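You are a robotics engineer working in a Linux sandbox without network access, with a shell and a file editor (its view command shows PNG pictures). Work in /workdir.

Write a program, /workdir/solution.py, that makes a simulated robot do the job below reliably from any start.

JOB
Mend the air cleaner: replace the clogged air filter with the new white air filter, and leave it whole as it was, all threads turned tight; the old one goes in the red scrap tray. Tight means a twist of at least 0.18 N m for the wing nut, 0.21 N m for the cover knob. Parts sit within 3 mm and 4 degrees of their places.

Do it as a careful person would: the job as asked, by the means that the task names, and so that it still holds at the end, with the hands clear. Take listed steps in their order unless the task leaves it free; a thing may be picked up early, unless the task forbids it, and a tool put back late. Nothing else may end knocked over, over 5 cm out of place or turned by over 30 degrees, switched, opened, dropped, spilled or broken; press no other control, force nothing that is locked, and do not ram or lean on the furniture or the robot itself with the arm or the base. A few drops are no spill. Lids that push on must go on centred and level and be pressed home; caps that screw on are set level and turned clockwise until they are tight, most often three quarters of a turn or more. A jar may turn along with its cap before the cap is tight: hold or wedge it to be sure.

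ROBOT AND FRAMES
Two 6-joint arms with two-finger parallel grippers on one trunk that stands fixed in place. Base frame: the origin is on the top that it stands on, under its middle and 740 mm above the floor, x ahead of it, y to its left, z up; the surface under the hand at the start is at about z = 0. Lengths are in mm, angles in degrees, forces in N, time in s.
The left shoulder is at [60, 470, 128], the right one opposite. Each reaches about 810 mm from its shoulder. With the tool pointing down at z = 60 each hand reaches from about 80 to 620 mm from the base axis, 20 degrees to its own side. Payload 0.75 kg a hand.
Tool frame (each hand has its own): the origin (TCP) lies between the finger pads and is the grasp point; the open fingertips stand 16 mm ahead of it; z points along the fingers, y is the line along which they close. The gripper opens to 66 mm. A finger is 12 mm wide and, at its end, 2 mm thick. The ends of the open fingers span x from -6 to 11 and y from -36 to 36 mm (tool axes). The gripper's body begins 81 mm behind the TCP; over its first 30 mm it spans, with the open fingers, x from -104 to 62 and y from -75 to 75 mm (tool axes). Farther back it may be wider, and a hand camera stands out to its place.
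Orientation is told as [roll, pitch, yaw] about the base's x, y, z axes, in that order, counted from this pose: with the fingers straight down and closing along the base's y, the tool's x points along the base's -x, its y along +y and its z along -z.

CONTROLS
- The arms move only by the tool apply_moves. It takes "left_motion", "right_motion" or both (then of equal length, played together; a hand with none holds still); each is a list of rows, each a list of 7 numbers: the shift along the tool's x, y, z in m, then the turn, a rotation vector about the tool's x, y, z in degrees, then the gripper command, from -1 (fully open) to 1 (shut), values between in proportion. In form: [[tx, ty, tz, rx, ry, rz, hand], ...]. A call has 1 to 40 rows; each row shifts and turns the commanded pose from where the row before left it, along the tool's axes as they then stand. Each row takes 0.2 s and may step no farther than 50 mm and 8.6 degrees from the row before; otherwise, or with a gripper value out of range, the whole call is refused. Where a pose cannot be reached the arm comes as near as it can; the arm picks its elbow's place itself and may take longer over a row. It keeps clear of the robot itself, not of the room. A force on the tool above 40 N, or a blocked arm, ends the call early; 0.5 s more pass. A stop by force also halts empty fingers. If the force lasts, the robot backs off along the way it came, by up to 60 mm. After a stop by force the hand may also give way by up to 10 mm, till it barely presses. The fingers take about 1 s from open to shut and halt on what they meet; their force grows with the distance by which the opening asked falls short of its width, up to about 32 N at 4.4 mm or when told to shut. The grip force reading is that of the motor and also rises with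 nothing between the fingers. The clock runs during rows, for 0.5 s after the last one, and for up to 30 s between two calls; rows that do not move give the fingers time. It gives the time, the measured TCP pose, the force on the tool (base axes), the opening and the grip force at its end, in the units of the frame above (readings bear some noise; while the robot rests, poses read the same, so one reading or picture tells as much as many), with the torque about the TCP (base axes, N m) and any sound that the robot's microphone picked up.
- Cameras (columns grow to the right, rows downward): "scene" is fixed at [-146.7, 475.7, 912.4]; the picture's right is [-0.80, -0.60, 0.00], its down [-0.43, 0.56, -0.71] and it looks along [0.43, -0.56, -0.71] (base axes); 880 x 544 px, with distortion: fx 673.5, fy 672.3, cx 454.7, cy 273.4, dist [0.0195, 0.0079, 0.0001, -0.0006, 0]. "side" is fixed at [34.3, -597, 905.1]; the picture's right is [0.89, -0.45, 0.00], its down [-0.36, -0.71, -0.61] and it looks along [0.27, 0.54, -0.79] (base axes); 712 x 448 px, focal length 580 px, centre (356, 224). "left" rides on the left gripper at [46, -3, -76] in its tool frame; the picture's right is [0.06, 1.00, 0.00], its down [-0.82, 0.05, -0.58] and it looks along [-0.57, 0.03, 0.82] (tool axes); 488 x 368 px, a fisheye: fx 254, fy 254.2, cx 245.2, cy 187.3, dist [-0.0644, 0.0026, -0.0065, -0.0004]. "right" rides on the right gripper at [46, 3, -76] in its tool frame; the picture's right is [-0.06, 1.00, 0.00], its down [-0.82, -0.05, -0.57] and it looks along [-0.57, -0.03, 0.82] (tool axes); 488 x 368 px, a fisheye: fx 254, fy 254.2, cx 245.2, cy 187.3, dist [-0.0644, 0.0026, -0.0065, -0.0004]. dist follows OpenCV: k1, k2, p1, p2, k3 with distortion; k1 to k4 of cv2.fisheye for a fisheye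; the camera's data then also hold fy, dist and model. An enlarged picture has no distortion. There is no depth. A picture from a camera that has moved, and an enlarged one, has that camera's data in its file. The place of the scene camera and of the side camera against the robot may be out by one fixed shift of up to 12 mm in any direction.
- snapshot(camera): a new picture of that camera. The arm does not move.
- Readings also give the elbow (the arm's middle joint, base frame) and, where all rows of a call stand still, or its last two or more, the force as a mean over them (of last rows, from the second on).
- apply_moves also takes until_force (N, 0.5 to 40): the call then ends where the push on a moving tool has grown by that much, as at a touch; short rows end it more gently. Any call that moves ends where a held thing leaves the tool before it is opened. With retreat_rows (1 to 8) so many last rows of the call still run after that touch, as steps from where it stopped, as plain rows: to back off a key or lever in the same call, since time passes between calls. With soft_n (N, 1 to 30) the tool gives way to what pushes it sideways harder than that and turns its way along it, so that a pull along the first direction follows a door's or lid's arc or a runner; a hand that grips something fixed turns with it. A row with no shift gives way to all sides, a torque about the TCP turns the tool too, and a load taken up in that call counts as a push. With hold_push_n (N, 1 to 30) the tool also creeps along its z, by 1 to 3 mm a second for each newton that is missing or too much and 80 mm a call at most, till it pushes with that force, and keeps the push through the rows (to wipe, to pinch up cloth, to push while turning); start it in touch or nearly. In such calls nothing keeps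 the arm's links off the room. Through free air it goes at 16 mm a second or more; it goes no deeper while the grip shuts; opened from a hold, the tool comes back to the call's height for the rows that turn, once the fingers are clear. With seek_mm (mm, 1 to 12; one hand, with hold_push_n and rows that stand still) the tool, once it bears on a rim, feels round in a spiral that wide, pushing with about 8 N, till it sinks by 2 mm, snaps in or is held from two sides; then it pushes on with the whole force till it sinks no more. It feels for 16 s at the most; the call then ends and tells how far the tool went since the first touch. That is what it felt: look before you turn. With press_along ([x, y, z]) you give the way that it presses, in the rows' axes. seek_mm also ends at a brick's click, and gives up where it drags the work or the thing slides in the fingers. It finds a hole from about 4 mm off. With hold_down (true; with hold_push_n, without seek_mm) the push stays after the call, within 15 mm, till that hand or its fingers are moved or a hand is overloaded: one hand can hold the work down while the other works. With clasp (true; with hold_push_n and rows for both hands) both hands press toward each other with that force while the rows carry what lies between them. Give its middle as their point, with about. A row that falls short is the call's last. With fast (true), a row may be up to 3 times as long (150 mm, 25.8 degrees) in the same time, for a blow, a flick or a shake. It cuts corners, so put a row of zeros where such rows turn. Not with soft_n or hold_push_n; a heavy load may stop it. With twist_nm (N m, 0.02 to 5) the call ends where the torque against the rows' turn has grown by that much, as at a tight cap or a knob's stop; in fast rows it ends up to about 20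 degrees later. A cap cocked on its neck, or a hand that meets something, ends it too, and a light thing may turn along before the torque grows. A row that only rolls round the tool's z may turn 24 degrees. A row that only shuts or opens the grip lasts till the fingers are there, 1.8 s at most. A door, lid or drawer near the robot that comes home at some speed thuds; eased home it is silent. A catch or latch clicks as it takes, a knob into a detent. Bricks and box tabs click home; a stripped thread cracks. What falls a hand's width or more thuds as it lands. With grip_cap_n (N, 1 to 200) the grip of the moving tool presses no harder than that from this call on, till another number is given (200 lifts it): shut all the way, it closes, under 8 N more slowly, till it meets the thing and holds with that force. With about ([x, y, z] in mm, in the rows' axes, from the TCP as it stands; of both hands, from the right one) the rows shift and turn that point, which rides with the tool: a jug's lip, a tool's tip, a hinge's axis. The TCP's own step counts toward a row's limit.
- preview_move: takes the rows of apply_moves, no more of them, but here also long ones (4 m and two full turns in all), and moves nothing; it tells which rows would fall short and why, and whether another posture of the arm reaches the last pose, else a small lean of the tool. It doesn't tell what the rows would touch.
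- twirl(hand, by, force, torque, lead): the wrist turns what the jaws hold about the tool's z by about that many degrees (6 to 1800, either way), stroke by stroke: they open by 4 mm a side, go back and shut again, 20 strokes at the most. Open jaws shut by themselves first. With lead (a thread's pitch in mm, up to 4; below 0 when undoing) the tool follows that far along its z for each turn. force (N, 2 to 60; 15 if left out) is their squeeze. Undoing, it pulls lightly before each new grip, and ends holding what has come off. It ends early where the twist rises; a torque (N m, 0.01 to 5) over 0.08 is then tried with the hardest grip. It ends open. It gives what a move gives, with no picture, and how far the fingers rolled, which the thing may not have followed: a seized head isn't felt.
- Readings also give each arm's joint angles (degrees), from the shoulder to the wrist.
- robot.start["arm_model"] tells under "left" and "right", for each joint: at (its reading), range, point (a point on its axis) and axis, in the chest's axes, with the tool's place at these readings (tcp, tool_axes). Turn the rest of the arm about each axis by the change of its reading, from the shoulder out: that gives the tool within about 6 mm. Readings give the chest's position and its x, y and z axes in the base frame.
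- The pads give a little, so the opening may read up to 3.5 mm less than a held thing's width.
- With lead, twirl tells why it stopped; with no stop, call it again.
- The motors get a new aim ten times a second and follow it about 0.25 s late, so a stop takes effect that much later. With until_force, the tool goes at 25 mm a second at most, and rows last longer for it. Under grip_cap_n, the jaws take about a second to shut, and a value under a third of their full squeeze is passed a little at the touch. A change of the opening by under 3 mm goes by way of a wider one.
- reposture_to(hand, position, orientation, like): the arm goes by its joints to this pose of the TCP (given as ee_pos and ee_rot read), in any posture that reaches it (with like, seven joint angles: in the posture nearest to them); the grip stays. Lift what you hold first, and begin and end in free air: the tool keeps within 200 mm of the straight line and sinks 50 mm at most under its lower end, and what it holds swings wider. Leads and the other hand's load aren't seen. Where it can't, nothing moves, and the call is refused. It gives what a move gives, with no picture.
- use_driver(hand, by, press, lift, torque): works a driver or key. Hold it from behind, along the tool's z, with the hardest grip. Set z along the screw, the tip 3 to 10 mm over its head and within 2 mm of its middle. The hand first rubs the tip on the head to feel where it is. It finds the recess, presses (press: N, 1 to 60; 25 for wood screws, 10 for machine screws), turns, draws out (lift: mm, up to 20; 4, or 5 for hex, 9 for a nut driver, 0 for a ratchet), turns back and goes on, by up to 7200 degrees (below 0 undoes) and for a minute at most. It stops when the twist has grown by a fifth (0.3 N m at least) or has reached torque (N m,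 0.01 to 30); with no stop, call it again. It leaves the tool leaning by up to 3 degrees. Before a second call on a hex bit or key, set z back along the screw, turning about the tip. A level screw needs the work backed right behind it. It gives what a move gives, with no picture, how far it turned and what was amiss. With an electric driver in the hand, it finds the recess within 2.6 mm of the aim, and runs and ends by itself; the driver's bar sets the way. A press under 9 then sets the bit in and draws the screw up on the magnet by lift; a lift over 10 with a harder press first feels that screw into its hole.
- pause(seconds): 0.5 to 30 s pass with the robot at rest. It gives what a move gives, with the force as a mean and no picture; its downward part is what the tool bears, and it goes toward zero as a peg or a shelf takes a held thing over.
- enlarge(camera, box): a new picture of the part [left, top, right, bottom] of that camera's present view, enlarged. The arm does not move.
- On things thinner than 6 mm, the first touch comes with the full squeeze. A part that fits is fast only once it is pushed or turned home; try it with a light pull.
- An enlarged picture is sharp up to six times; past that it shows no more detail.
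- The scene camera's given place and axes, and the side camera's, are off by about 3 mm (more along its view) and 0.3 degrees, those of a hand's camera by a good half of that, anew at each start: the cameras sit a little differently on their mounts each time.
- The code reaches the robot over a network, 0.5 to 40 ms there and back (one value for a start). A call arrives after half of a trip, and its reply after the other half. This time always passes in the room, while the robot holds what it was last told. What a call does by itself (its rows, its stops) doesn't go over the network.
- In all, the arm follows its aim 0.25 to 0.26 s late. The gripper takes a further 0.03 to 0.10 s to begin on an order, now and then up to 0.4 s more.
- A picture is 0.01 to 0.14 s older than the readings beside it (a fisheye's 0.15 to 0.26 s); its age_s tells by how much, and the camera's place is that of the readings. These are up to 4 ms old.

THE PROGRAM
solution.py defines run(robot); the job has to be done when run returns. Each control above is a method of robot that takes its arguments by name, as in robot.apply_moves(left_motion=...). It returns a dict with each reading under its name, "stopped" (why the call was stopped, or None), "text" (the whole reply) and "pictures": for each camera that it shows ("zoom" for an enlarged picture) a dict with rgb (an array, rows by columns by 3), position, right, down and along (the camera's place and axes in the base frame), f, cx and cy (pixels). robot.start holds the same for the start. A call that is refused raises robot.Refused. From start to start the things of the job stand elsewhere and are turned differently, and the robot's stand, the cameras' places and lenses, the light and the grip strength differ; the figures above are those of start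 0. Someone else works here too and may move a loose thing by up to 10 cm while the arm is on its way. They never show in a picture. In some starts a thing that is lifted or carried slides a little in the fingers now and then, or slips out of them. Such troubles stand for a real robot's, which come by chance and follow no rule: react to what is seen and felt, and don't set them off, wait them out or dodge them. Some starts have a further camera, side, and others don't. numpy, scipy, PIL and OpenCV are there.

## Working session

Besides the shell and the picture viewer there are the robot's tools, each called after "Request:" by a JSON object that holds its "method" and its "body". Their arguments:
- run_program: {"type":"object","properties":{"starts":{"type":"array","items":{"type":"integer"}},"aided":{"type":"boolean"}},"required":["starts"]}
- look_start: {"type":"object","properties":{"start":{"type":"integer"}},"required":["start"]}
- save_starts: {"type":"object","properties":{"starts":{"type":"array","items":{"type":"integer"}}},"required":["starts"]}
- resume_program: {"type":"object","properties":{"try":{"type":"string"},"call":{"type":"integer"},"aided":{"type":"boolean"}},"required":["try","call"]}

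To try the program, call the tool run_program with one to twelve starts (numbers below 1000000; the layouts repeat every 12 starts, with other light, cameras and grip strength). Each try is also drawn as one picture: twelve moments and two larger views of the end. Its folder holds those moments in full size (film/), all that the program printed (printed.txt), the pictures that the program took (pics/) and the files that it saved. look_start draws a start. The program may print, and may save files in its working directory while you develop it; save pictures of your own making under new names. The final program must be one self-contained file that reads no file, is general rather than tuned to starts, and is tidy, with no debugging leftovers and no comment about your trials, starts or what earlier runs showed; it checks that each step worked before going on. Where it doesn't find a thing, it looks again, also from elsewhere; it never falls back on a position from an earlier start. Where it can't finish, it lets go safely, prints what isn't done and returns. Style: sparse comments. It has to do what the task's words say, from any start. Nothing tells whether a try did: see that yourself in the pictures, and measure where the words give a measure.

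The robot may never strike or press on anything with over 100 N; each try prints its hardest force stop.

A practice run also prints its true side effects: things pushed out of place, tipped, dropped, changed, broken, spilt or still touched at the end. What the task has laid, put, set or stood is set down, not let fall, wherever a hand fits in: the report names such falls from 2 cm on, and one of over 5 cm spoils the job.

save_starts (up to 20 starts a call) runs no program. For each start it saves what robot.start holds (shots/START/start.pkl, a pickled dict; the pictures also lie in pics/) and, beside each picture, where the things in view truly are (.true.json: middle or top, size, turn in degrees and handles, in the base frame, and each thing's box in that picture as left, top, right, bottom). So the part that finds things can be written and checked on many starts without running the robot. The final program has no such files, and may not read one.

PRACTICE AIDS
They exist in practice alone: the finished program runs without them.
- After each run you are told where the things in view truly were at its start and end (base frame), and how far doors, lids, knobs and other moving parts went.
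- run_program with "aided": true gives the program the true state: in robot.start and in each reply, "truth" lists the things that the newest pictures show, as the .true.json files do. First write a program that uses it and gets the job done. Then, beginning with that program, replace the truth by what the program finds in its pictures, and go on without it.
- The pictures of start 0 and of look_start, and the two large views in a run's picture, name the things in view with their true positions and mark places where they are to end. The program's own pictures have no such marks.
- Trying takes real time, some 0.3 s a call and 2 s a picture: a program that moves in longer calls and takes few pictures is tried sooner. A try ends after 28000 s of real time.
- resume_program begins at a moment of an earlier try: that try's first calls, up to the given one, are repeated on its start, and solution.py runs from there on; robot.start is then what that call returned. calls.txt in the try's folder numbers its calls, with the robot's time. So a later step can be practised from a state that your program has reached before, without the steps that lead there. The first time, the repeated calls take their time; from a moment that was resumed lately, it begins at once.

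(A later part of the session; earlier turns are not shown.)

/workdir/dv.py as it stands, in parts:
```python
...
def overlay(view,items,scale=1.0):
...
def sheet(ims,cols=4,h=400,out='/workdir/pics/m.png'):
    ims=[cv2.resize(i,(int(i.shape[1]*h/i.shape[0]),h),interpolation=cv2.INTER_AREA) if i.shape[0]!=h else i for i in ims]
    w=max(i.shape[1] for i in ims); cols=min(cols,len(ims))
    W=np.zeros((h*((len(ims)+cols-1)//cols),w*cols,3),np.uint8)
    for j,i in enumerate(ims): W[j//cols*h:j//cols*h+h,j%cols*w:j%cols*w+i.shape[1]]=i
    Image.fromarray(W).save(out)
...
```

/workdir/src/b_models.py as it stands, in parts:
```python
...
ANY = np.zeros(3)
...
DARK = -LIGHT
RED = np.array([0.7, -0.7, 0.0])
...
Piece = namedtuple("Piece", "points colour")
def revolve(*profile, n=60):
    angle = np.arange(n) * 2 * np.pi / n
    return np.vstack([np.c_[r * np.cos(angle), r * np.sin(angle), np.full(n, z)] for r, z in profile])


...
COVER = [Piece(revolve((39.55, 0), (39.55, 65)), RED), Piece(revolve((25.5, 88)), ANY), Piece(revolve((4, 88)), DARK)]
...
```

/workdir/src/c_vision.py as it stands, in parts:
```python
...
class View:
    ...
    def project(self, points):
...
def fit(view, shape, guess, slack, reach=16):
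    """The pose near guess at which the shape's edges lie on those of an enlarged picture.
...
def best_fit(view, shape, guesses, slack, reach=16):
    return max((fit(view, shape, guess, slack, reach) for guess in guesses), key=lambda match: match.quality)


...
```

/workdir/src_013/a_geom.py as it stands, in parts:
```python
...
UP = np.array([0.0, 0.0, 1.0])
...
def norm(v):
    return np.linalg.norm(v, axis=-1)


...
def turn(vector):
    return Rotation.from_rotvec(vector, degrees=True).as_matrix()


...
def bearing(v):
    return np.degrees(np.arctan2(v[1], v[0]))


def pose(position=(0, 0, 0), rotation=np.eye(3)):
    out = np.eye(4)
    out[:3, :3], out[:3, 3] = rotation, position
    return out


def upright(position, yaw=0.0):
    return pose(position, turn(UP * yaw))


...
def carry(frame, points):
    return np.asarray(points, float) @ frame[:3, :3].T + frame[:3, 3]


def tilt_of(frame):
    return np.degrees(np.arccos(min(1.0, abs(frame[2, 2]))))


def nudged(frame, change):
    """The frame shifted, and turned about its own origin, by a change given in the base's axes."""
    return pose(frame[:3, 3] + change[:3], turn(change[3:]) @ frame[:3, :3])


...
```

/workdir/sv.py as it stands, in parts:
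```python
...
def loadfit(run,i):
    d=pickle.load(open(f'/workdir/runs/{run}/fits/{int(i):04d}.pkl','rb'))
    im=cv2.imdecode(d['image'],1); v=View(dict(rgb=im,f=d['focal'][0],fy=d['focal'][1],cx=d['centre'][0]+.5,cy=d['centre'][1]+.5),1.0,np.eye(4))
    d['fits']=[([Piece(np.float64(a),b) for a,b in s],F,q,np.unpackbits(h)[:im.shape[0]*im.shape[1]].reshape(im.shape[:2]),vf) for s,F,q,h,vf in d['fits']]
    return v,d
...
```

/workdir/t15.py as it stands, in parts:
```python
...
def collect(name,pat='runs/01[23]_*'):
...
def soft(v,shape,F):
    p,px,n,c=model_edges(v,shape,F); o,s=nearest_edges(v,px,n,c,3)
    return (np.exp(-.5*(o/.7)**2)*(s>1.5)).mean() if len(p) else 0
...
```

```bash
cd /workdir && cat > t17.py <<'EOF'
from t15 import *
ims=[]
for r,i in (('013_start0',2),('013_start9',2),('013_start9',132),('013_start6',157),('013_start9',148),('013_start6',150)):
    v,d=loadfit(r,i); print(r,i,d['truth'].get('air cleaner cover'))
    im=(255*(v.image/255)**.6).astype(np.uint8)
    if i>2:
        F=d['fits'][-1 if i==132 else 0][1]; v.frame=d['fits'][-1 if i==132 else 0][4]; c=np.clip(v.project(carry(F,UP*65)).astype(int),135,v.size-135); im=im[c[1]-135:c[1]+135,c[0]-135:c[0]+135]
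    ims.append(cv2.resize(im,None,fx=640/im.shape[0],fy=640/im.shape[0],interpolation=cv2.INTER_CUBIC))
sheet(ims,3,640)
EOF
python3 t17.py
```

```text
013_start0 2 {'name': 'air cleaner cover', 'centre': [260.0, -280.0, 116.0], 'size': [79.0, 79.0, 88.0], 'yaw': -90.0, 'tilt': 0, 'foot_top_z': [72.0, 160.0]}
013_start9 2 {'name': 'air cleaner cover', 'centre': [110.0, -180.0, 116.0], 'size': [79.0, 79.0, 88.0], 'yaw': -90.0, 'tilt': 0, 'foot_top_z': [72.0, 160.0]}
013_start9 132 {'name': 'air cleaner cover', 'centre': [110.0, -180.0, 116.0], 'size': [79.0, 79.0, 88.0], 'yaw': -90.0, 'tilt': 0, 'foot_top_z': [72.0, 160.0]}
013_start6 157 {'name': 'air cleaner cover', 'centre': [211.0, 186.0, 98.0], 'size': [79.0, 79.0, 88.0], 'yaw': 166.0, 'tilt': 1, 'foot_top_z': [53.0, 143.0]}
013_start9 148 {'name': 'air cleaner cover', 'centre': [246.0, -302.0, 93.0], 'size': [79.0, 79.0, 88.0], 'yaw': -135.0, 'tilt': 2, 'foot_top_z': [47.0, 138.0]}
013_start6 150 {'name': 'air cleaner cover', 'centre': [259.0, 21.0, 128.0], 'size': [79.0, 79.0, 88.0], 'yaw': -90.0, 'tilt': 0, 'foot_top_z': [84.0, 172.0]}
```

View /workdir/pics/m.png

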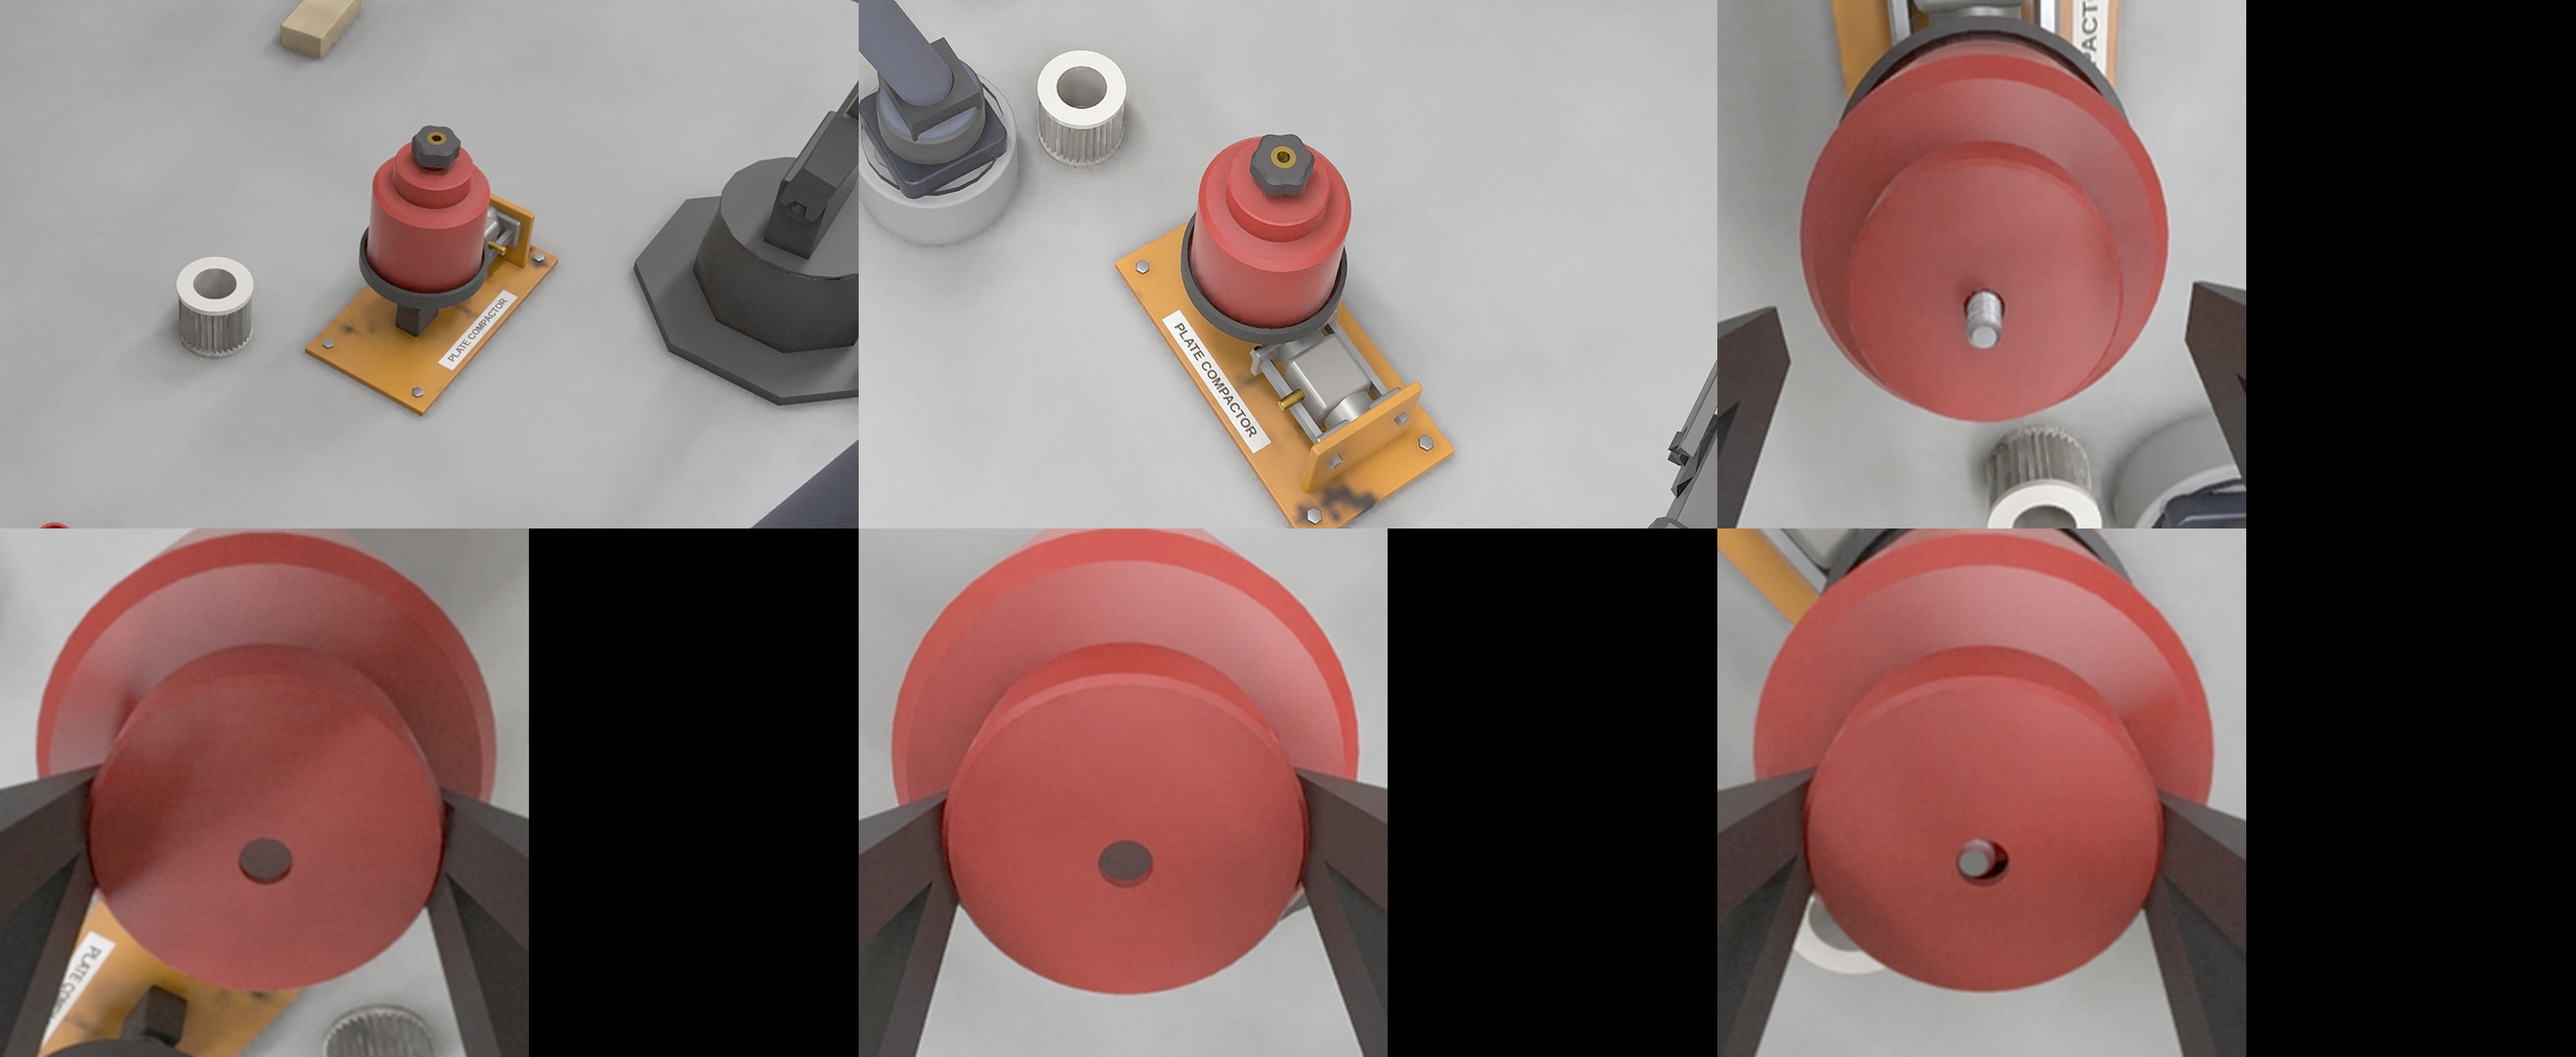

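```bash
cd /workdir && cat > t18.py <<'EOF'
from t15 import *
D=collect('cover','runs/0[01]*')
def mk(p): return [Piece(revolve((p[0],0),(p[0],p[1])),RED),Piece(revolve((p[0],p[1])),ANY),Piece(revolve((p[2],p[3])),ANY),Piece(revolve((p[4],p[5]),(p[4],p[6]),(p[4]-1.5,88)),ANY),Piece(revolve((p[7],88)),DARK)]
p=np.array([39.7,64,36.5,67,25.5,68,86.5,3.9])
def starts(F): 
    U=upright(carry(F,UP*88)-UP*88,bearing(F[:3,0])); return [U@pose((dx,dy,dz)) for dx,dy,dz in((0,0,0),(2,0,0),(-2,0,0),(0,2,0),(0,-2,0),(0,0,2),(0,0,-2))]
def reinit(p):
    global G
    G=[best_fit(v,mk(p),starts(F),(3,3,3,1,1,6),8).frame for r,i,k,v,F,q in D]
def score(p):
    sh=mk(p); return np.mean([soft(v,sh,fit(v,sh,g,(1.5,1.5,1,1,1,5),5).frame) for (r,i,k,v,F,q),g in zip(D,G)])
if __name__=='__main__':
    print(len(D))
    for st in (1,.6,.6,.3,.3,.15):
        reinit(p); b=score(p)
        with Pool() as P:
            c=[p+sg*st*e for e in np.eye(len(p)) for sg in(1,-1)];r=np.array(P.map(score,c)).reshape(-1,2)
            g=np.where(r.max(1)>b+.001,np.where(r[:,0]>r[:,1],1,-1),0)*st
            c2=[p+g,p+g/2,c[r.argmax()]];r2=P.map(score,c2)
        if max(r2)>b: p=c2[int(np.argmax(r2))];b=max(r2)
        print(p,round(b,3),flush=True)
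    sh=mk(p); reinit(p); ims=[]
    for (r,i,k,v,F,q),g in zip(D,G):
        ms=[fit(v,sh,g@pose(UP*80)@pose((dx,0,dz),turn([0,t,0]))@pose(-UP*80),(3,3,3,3,3,6)) for dx,dz,t in((0,0,0),(3,0,0),(-3,0,0),(0,0,4),(0,0,-4),(0,3,0),(0,-3,0))]
        b=max(ms,key=lambda m:m.quality); print(r,i,k,' '.join(f"{m.quality:.2f}/{norm(carry(m.frame,UP*88)-carry(b.frame,UP*88)):.1f}" for m in ms),f" tilt {tilt_of(b.frame):.1f}",b.frame[:3,3])
        if i in(132,157,148,150):
            c=np.clip(v.project(carry(g,UP*65)).astype(int),160,v.size-160); ims.append(overlay(v,[(sh,b.frame)],2)[2*c[1]-320:2*c[1]+320,2*c[0]-320:2*c[0]+320])
    sheet(ims[-3:],3,640)
EOF
OMP_NUM_THREADS=1 python3 t18.py
```

```text
Traceback (most recent call last):
  File "/workdir/t18.py", line 2, in <module>
    D=collect('cover','runs/0[01]*')
  File "/workdir/t15.py", line 9, in collect
    for l in open(run+'/log.txt'):
             ~~~~^^^^^^^^^^^^^^^^
FileNotFoundError: [Errno 2] No such file or directory: 'runs/002_start8/log.txt'
```

View /workdir/pics/m.png

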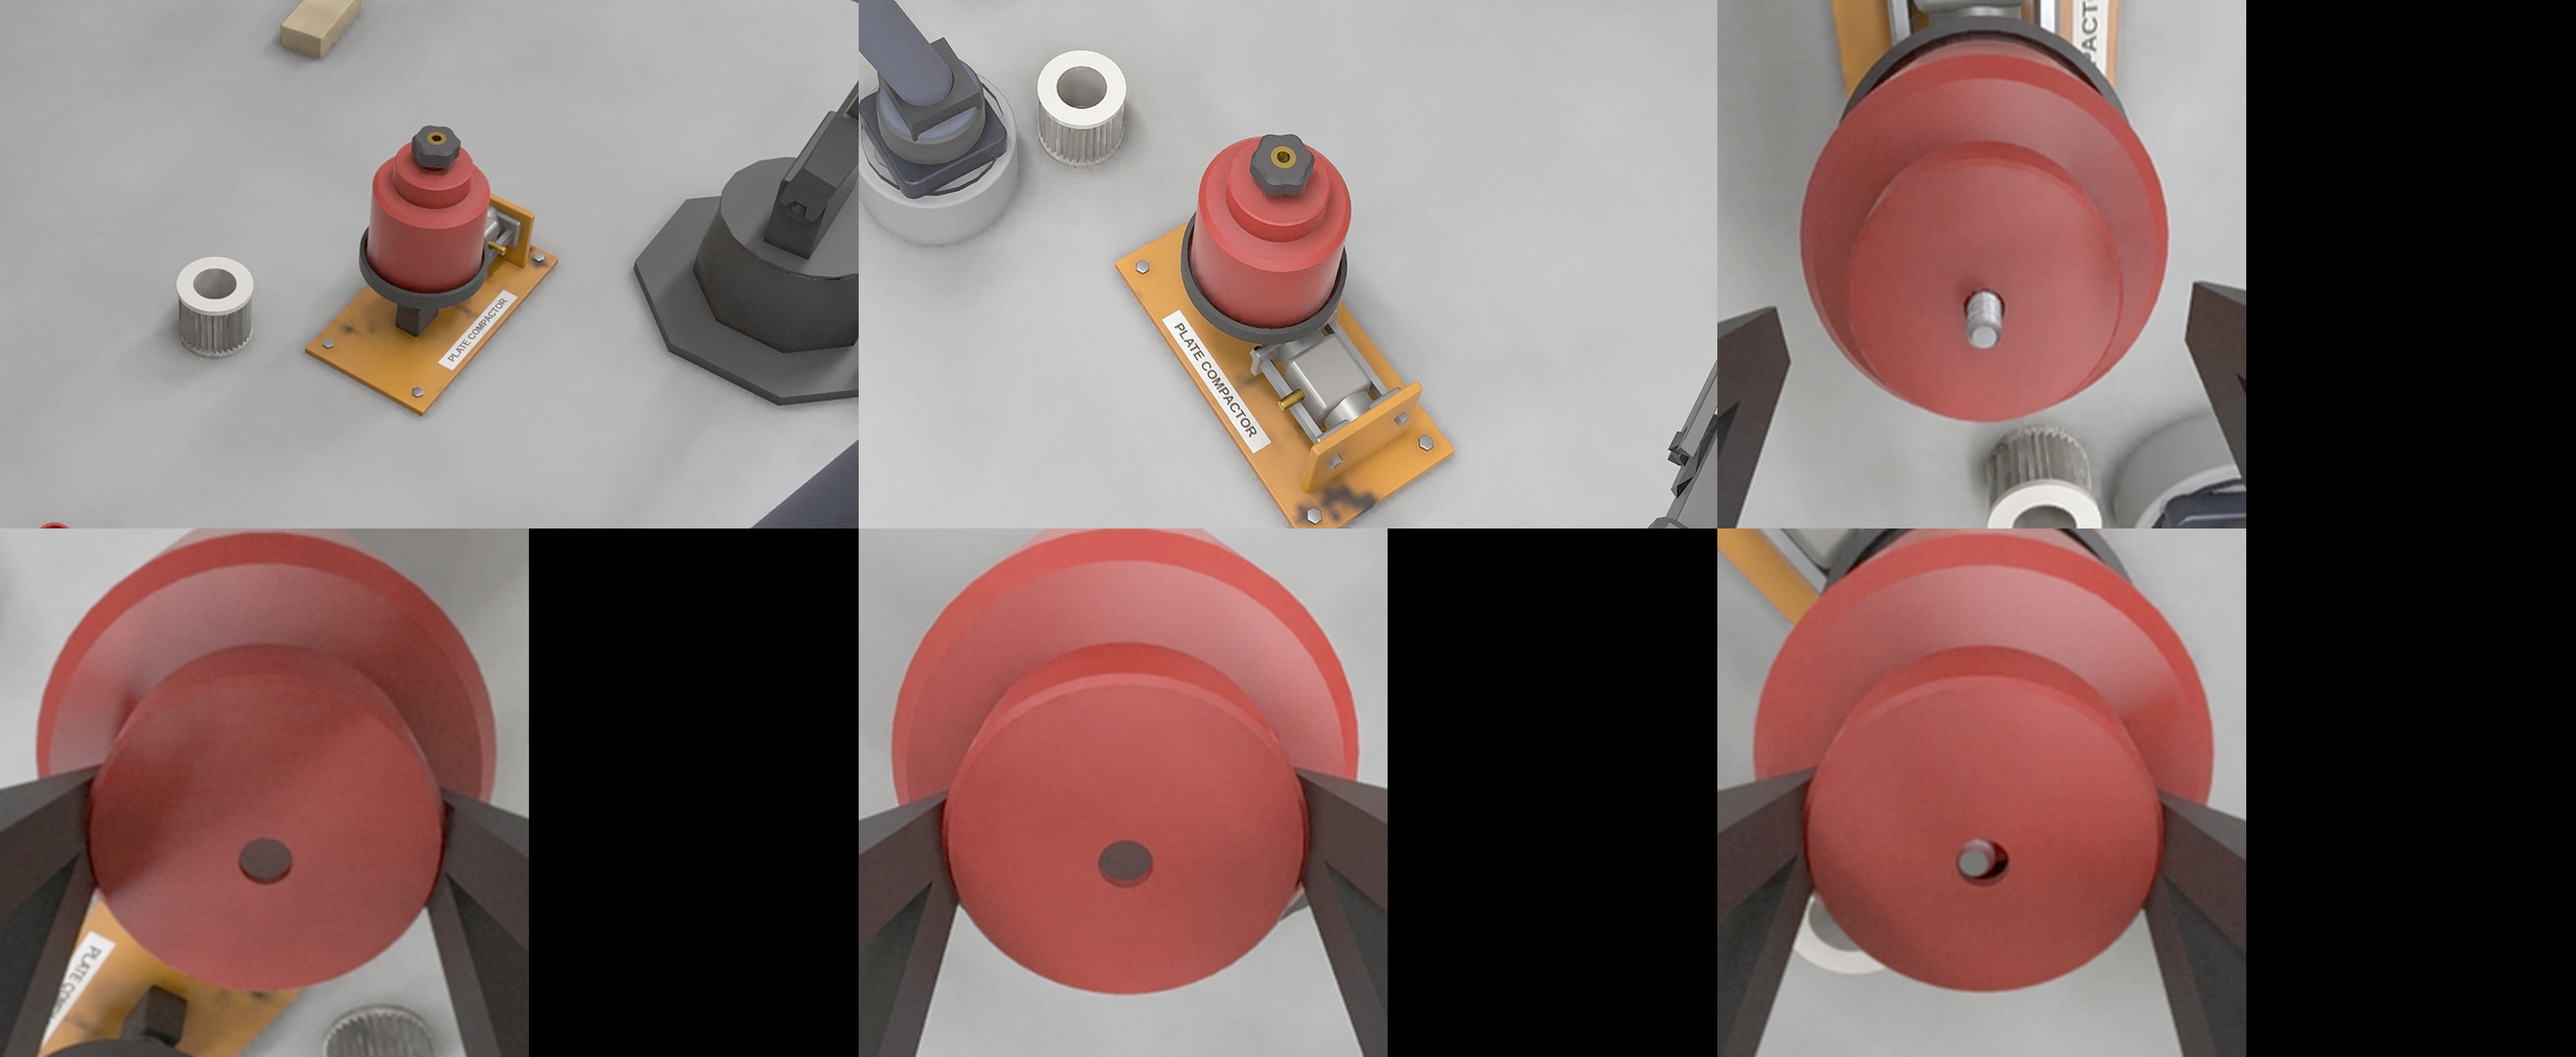

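```bash
cd /workdir && sed -i "s#,'runs/0\[01\]\*')#)#" t18.py && OMP_NUM_THREADS=1 python3 t18.py
```

```text
16
[39.7 64.  36.5 67.  26.  67.5 87.   3.4] 0.672
[40.  64.3 36.5 67.3 26.  67.8 86.7  3.7] 0.746
[40.  63.7 36.5 67.9 26.  67.2 86.7  3.7] 0.773
[40.  64.  36.5 67.9 26.  67.2 86.7  3.7] 0.778
[40.  64.  36.5 67.9 26.  67.2 86.7  4. ] 0.778
[40.   64.   36.5  67.9  26.07 67.2  86.78  4.  ] 0.784
012_start0 127 inspect 0.43/2.5 0.49/0.0 0.47/3.3 0.44/2.4 0.41/3.3 0.43/2.8 0.43/2.7  tilt 1.0 [ 263.77 -294.37   76.49]
012_start0 138 look 0.96/0.0 0.95/0.0 0.94/0.0 0.96/0.0 0.96/0.0 0.96/0.0 0.96/0.0  tilt 0.6 [ 411.3  -329.96   46.31]
012_start9 126 inspect 0.84/0.0 0.83/0.0 0.83/0.0 0.82/0.0 0.84/0.0 0.84/0.0 0.82/0.0  tilt 0.2 [ 112.42 -184.44   72.13]
012_start9 137 look 0.96/0.0 0.96/0.0 0.95/0.0 0.94/0.0 0.95/0.0 0.95/0.0 0.95/0.0  tilt 0.6 [ 249.86 -299.67   47.08]
013_start0 128 inspect 0.41/4.8 0.79/0.0 0.42/4.8 0.42/5.0 0.43/5.0 0.42/4.8 0.41/4.6  tilt 0.0 [ 263.67 -291.96   71.96]
013_start0 138 look 0.85/0.0 0.83/0.0 0.84/0.0 0.84/0.0 0.84/0.0 0.84/0.0 0.84/0.0  tilt 0.7 [ 262.25 -293.74   78.17]
013_start0 145 look 0.94/0.0 0.94/0.0 0.94/0.0 0.95/0.0 0.94/0.0 0.94/0.0 0.95/0.0  tilt 0.9 [ 411.65 -331.19   47.48]
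013_start3 144 inspect 0.81/0.0 0.80/0.0 0.80/0.0 0.80/0.0 0.80/0.0 0.80/0.0 0.80/0.0  tilt 0.2 [158.81  19.    72.11]
013_start3 153 look 0.86/0.0 0.85/0.0 0.87/0.0 0.87/0.0 0.85/0.0 0.85/0.0 0.86/0.0  tilt 0.7 [158.19  21.2   76.21]
013_start3 160 look 0.91/0.0 0.91/0.0 0.89/0.0 0.90/0.0 0.91/0.0 0.91/0.0 0.91/0.0  tilt 1.0 [281.19 446.11  40.17]
013_start6 141 inspect 0.83/0.0 0.83/0.0 0.82/0.0 0.82/0.0 0.83/0.0 0.83/0.0 0.82/0.0  tilt 0.1 [265.35  24.52  72.09]
013_start6 150 look 0.85/0.0 0.84/0.0 0.85/0.0 0.84/0.0 0.85/0.0 0.85/0.0 0.85/0.0  tilt 0.1 [264.6   25.02  84.93]
013_start6 157 look 0.93/0.0 0.93/0.0 0.37/5.5 0.93/0.0 0.93/0.0 0.93/0.0 0.92/0.0  tilt 1.0 [218.85 189.14  53.48]
013_start9 132 inspect 0.81/0.0 0.81/0.0 0.81/0.0 0.81/0.0 0.81/0.0 0.81/0.0 0.82/0.0  tilt 0.1 [ 112.46 -184.46   72.09]
013_start9 142 look 0.88/0.0 0.87/0.0 0.88/0.0 0.87/0.0 0.88/0.0 0.88/0.0 0.88/0.0  tilt 0.7 [ 112.03 -186.82   78.45]
013_start9 148 look 0.95/0.0 0.95/0.0 0.95/0.0 0.94/0.0 0.95/0.0 0.95/0.0 0.94/0.0  tilt 0.8 [ 250.87 -308.73   48.62]
```

```bash
cd /workdir && cat > t19.py <<'EOF'
from t18 import *
sk=Piece(revolve((39.9,0),(39.9,64),(36.5,68)),RED); nk=Piece(revolve((26,67.5),(26,86.7),(24.5,88)),ANY); ho=Piece(revolve((4,88)),DARK)
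r1=Piece(revolve((39.9,64)),ANY); r2=Piece(revolve((36.5,68)),ANY)
S={'old':COVER,'plain':[sk,nk,ho],'sk+hole':[sk,Piece(revolve((26,86.7),(24.5,88)),RED),ho],'r1':[sk,r1,nk,ho],'rings':[sk,r1,r2,nk,ho]}
p=np.array([40,64,36.5,67.9,26.07,67.2,86.78,4]); rng=np.random.default_rng(0)
ref=[best_fit(v,mk(p),[F,*starts(F)],(3,3,3,1,1,6),4 if k=='inspect' else 12).frame for r,i,k,v,F,q in D]
for kind,sl,reach,sd in (('inspect',(1.5,1.5,3,2,2,10),12,1),('inspect',(8,8,8,2,2,10),16,3),('look',(3,3,3,2,2,6),16,1.5)):
  for n,sh in S.items():
    R=[]
    for (r,i,k,v,F,q),g in zip(D,ref):
        if k!=kind: continue
        for _ in range(6):
            m=fit(v,sh,nudged(g@pose(UP*80),rng.normal(0,1,6)*[sd,sd,sd,1,1,0])@pose(-UP*80),sl,reach); R.append((norm(carry(m.frame,UP*88)-carry(g,UP*88)),norm((m.frame-g)[:3,3]),m.quality))
    R=np.array(R); print(kind,sd,n,'top err med %.1f max %.1f; foot max %.1f; bad %d/%d q %.2f min %.2f'%(np.median(R[:,0]),R[:,0].max(),R[:,1].max(),(R[:,0]>1).sum(),len(R),R[:,2].mean(),R[:,2].min()), 'q of bad',R[R[:,0]>1,2].max(initial=0).round(2))
EOF
OMP_NUM_THREADS=1 python3 t19.py
```

```text
inspect 1 old top err med 1.1 max 1.4; foot max 1.6; bad 30/36 q 0.82 min 0.74 q of bad 0.88
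inspect 1 plain top err med 0.4 max 1.2; foot max 2.9; bad 2/36 q 0.85 min 0.72 q of bad 0.73
inspect 1 sk+hole top err med 0.4 max 0.5; foot max 0.5; bad 0/36 q 0.77 min 0.74 q of bad 0.0
inspect 1 r1 top err med 0.4 max 0.4; foot max 0.4; bad 0/36 q 0.83 min 0.78 q of bad 0.0
inspect 1 rings top err med 0.3 max 6.3; foot max 5.7; bad 3/36 q 0.76 min 0.43 q of bad 0.48
inspect 3 old top err med 1.2 max 1.4; foot max 0.7; bad 30/36 q 0.83 min 0.78 q of bad 0.88
inspect 3 plain top err med 0.4 max 1.2; foot max 2.8; bad 2/36 q 0.85 min 0.72 q of bad 0.73
inspect 3 sk+hole top err med 0.4 max 1.2; foot max 2.5; bad 2/36 q 0.77 min 0.70 q of bad 0.72
inspect 3 r1 top err med 0.4 max 12.5; foot max 11.3; bad 2/36 q 0.81 min 0.29 q of bad 0.48
inspect 3 rings top err med 0.3 max 9.3; foot max 9.8; bad 11/36 q 0.68 min 0.37 q of bad 0.48
look 1.5 old top err med 1.3 max 2.1; foot max 3.4; bad 42/60 q 0.76 min 0.64 q of bad 0.77
look 1.5 plain top err med 0.3 max 1.7; foot max 3.8; bad 12/60 q 0.86 min 0.75 q of bad 0.81
look 1.5 sk+hole top err med 0.4 max 3.6; foot max 7.5; bad 13/60 q 0.72 min 0.59 q of bad 0.69
look 1.5 r1 top err med 0.3 max 0.3; foot max 0.3; bad 0/60 q 0.90 min 0.83 q of bad 0.0
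look 1.5 rings top err med 0.2 max 0.3; foot max 0.3; bad 0/60 q 0.89 min 0.83 q of bad 0.0
```

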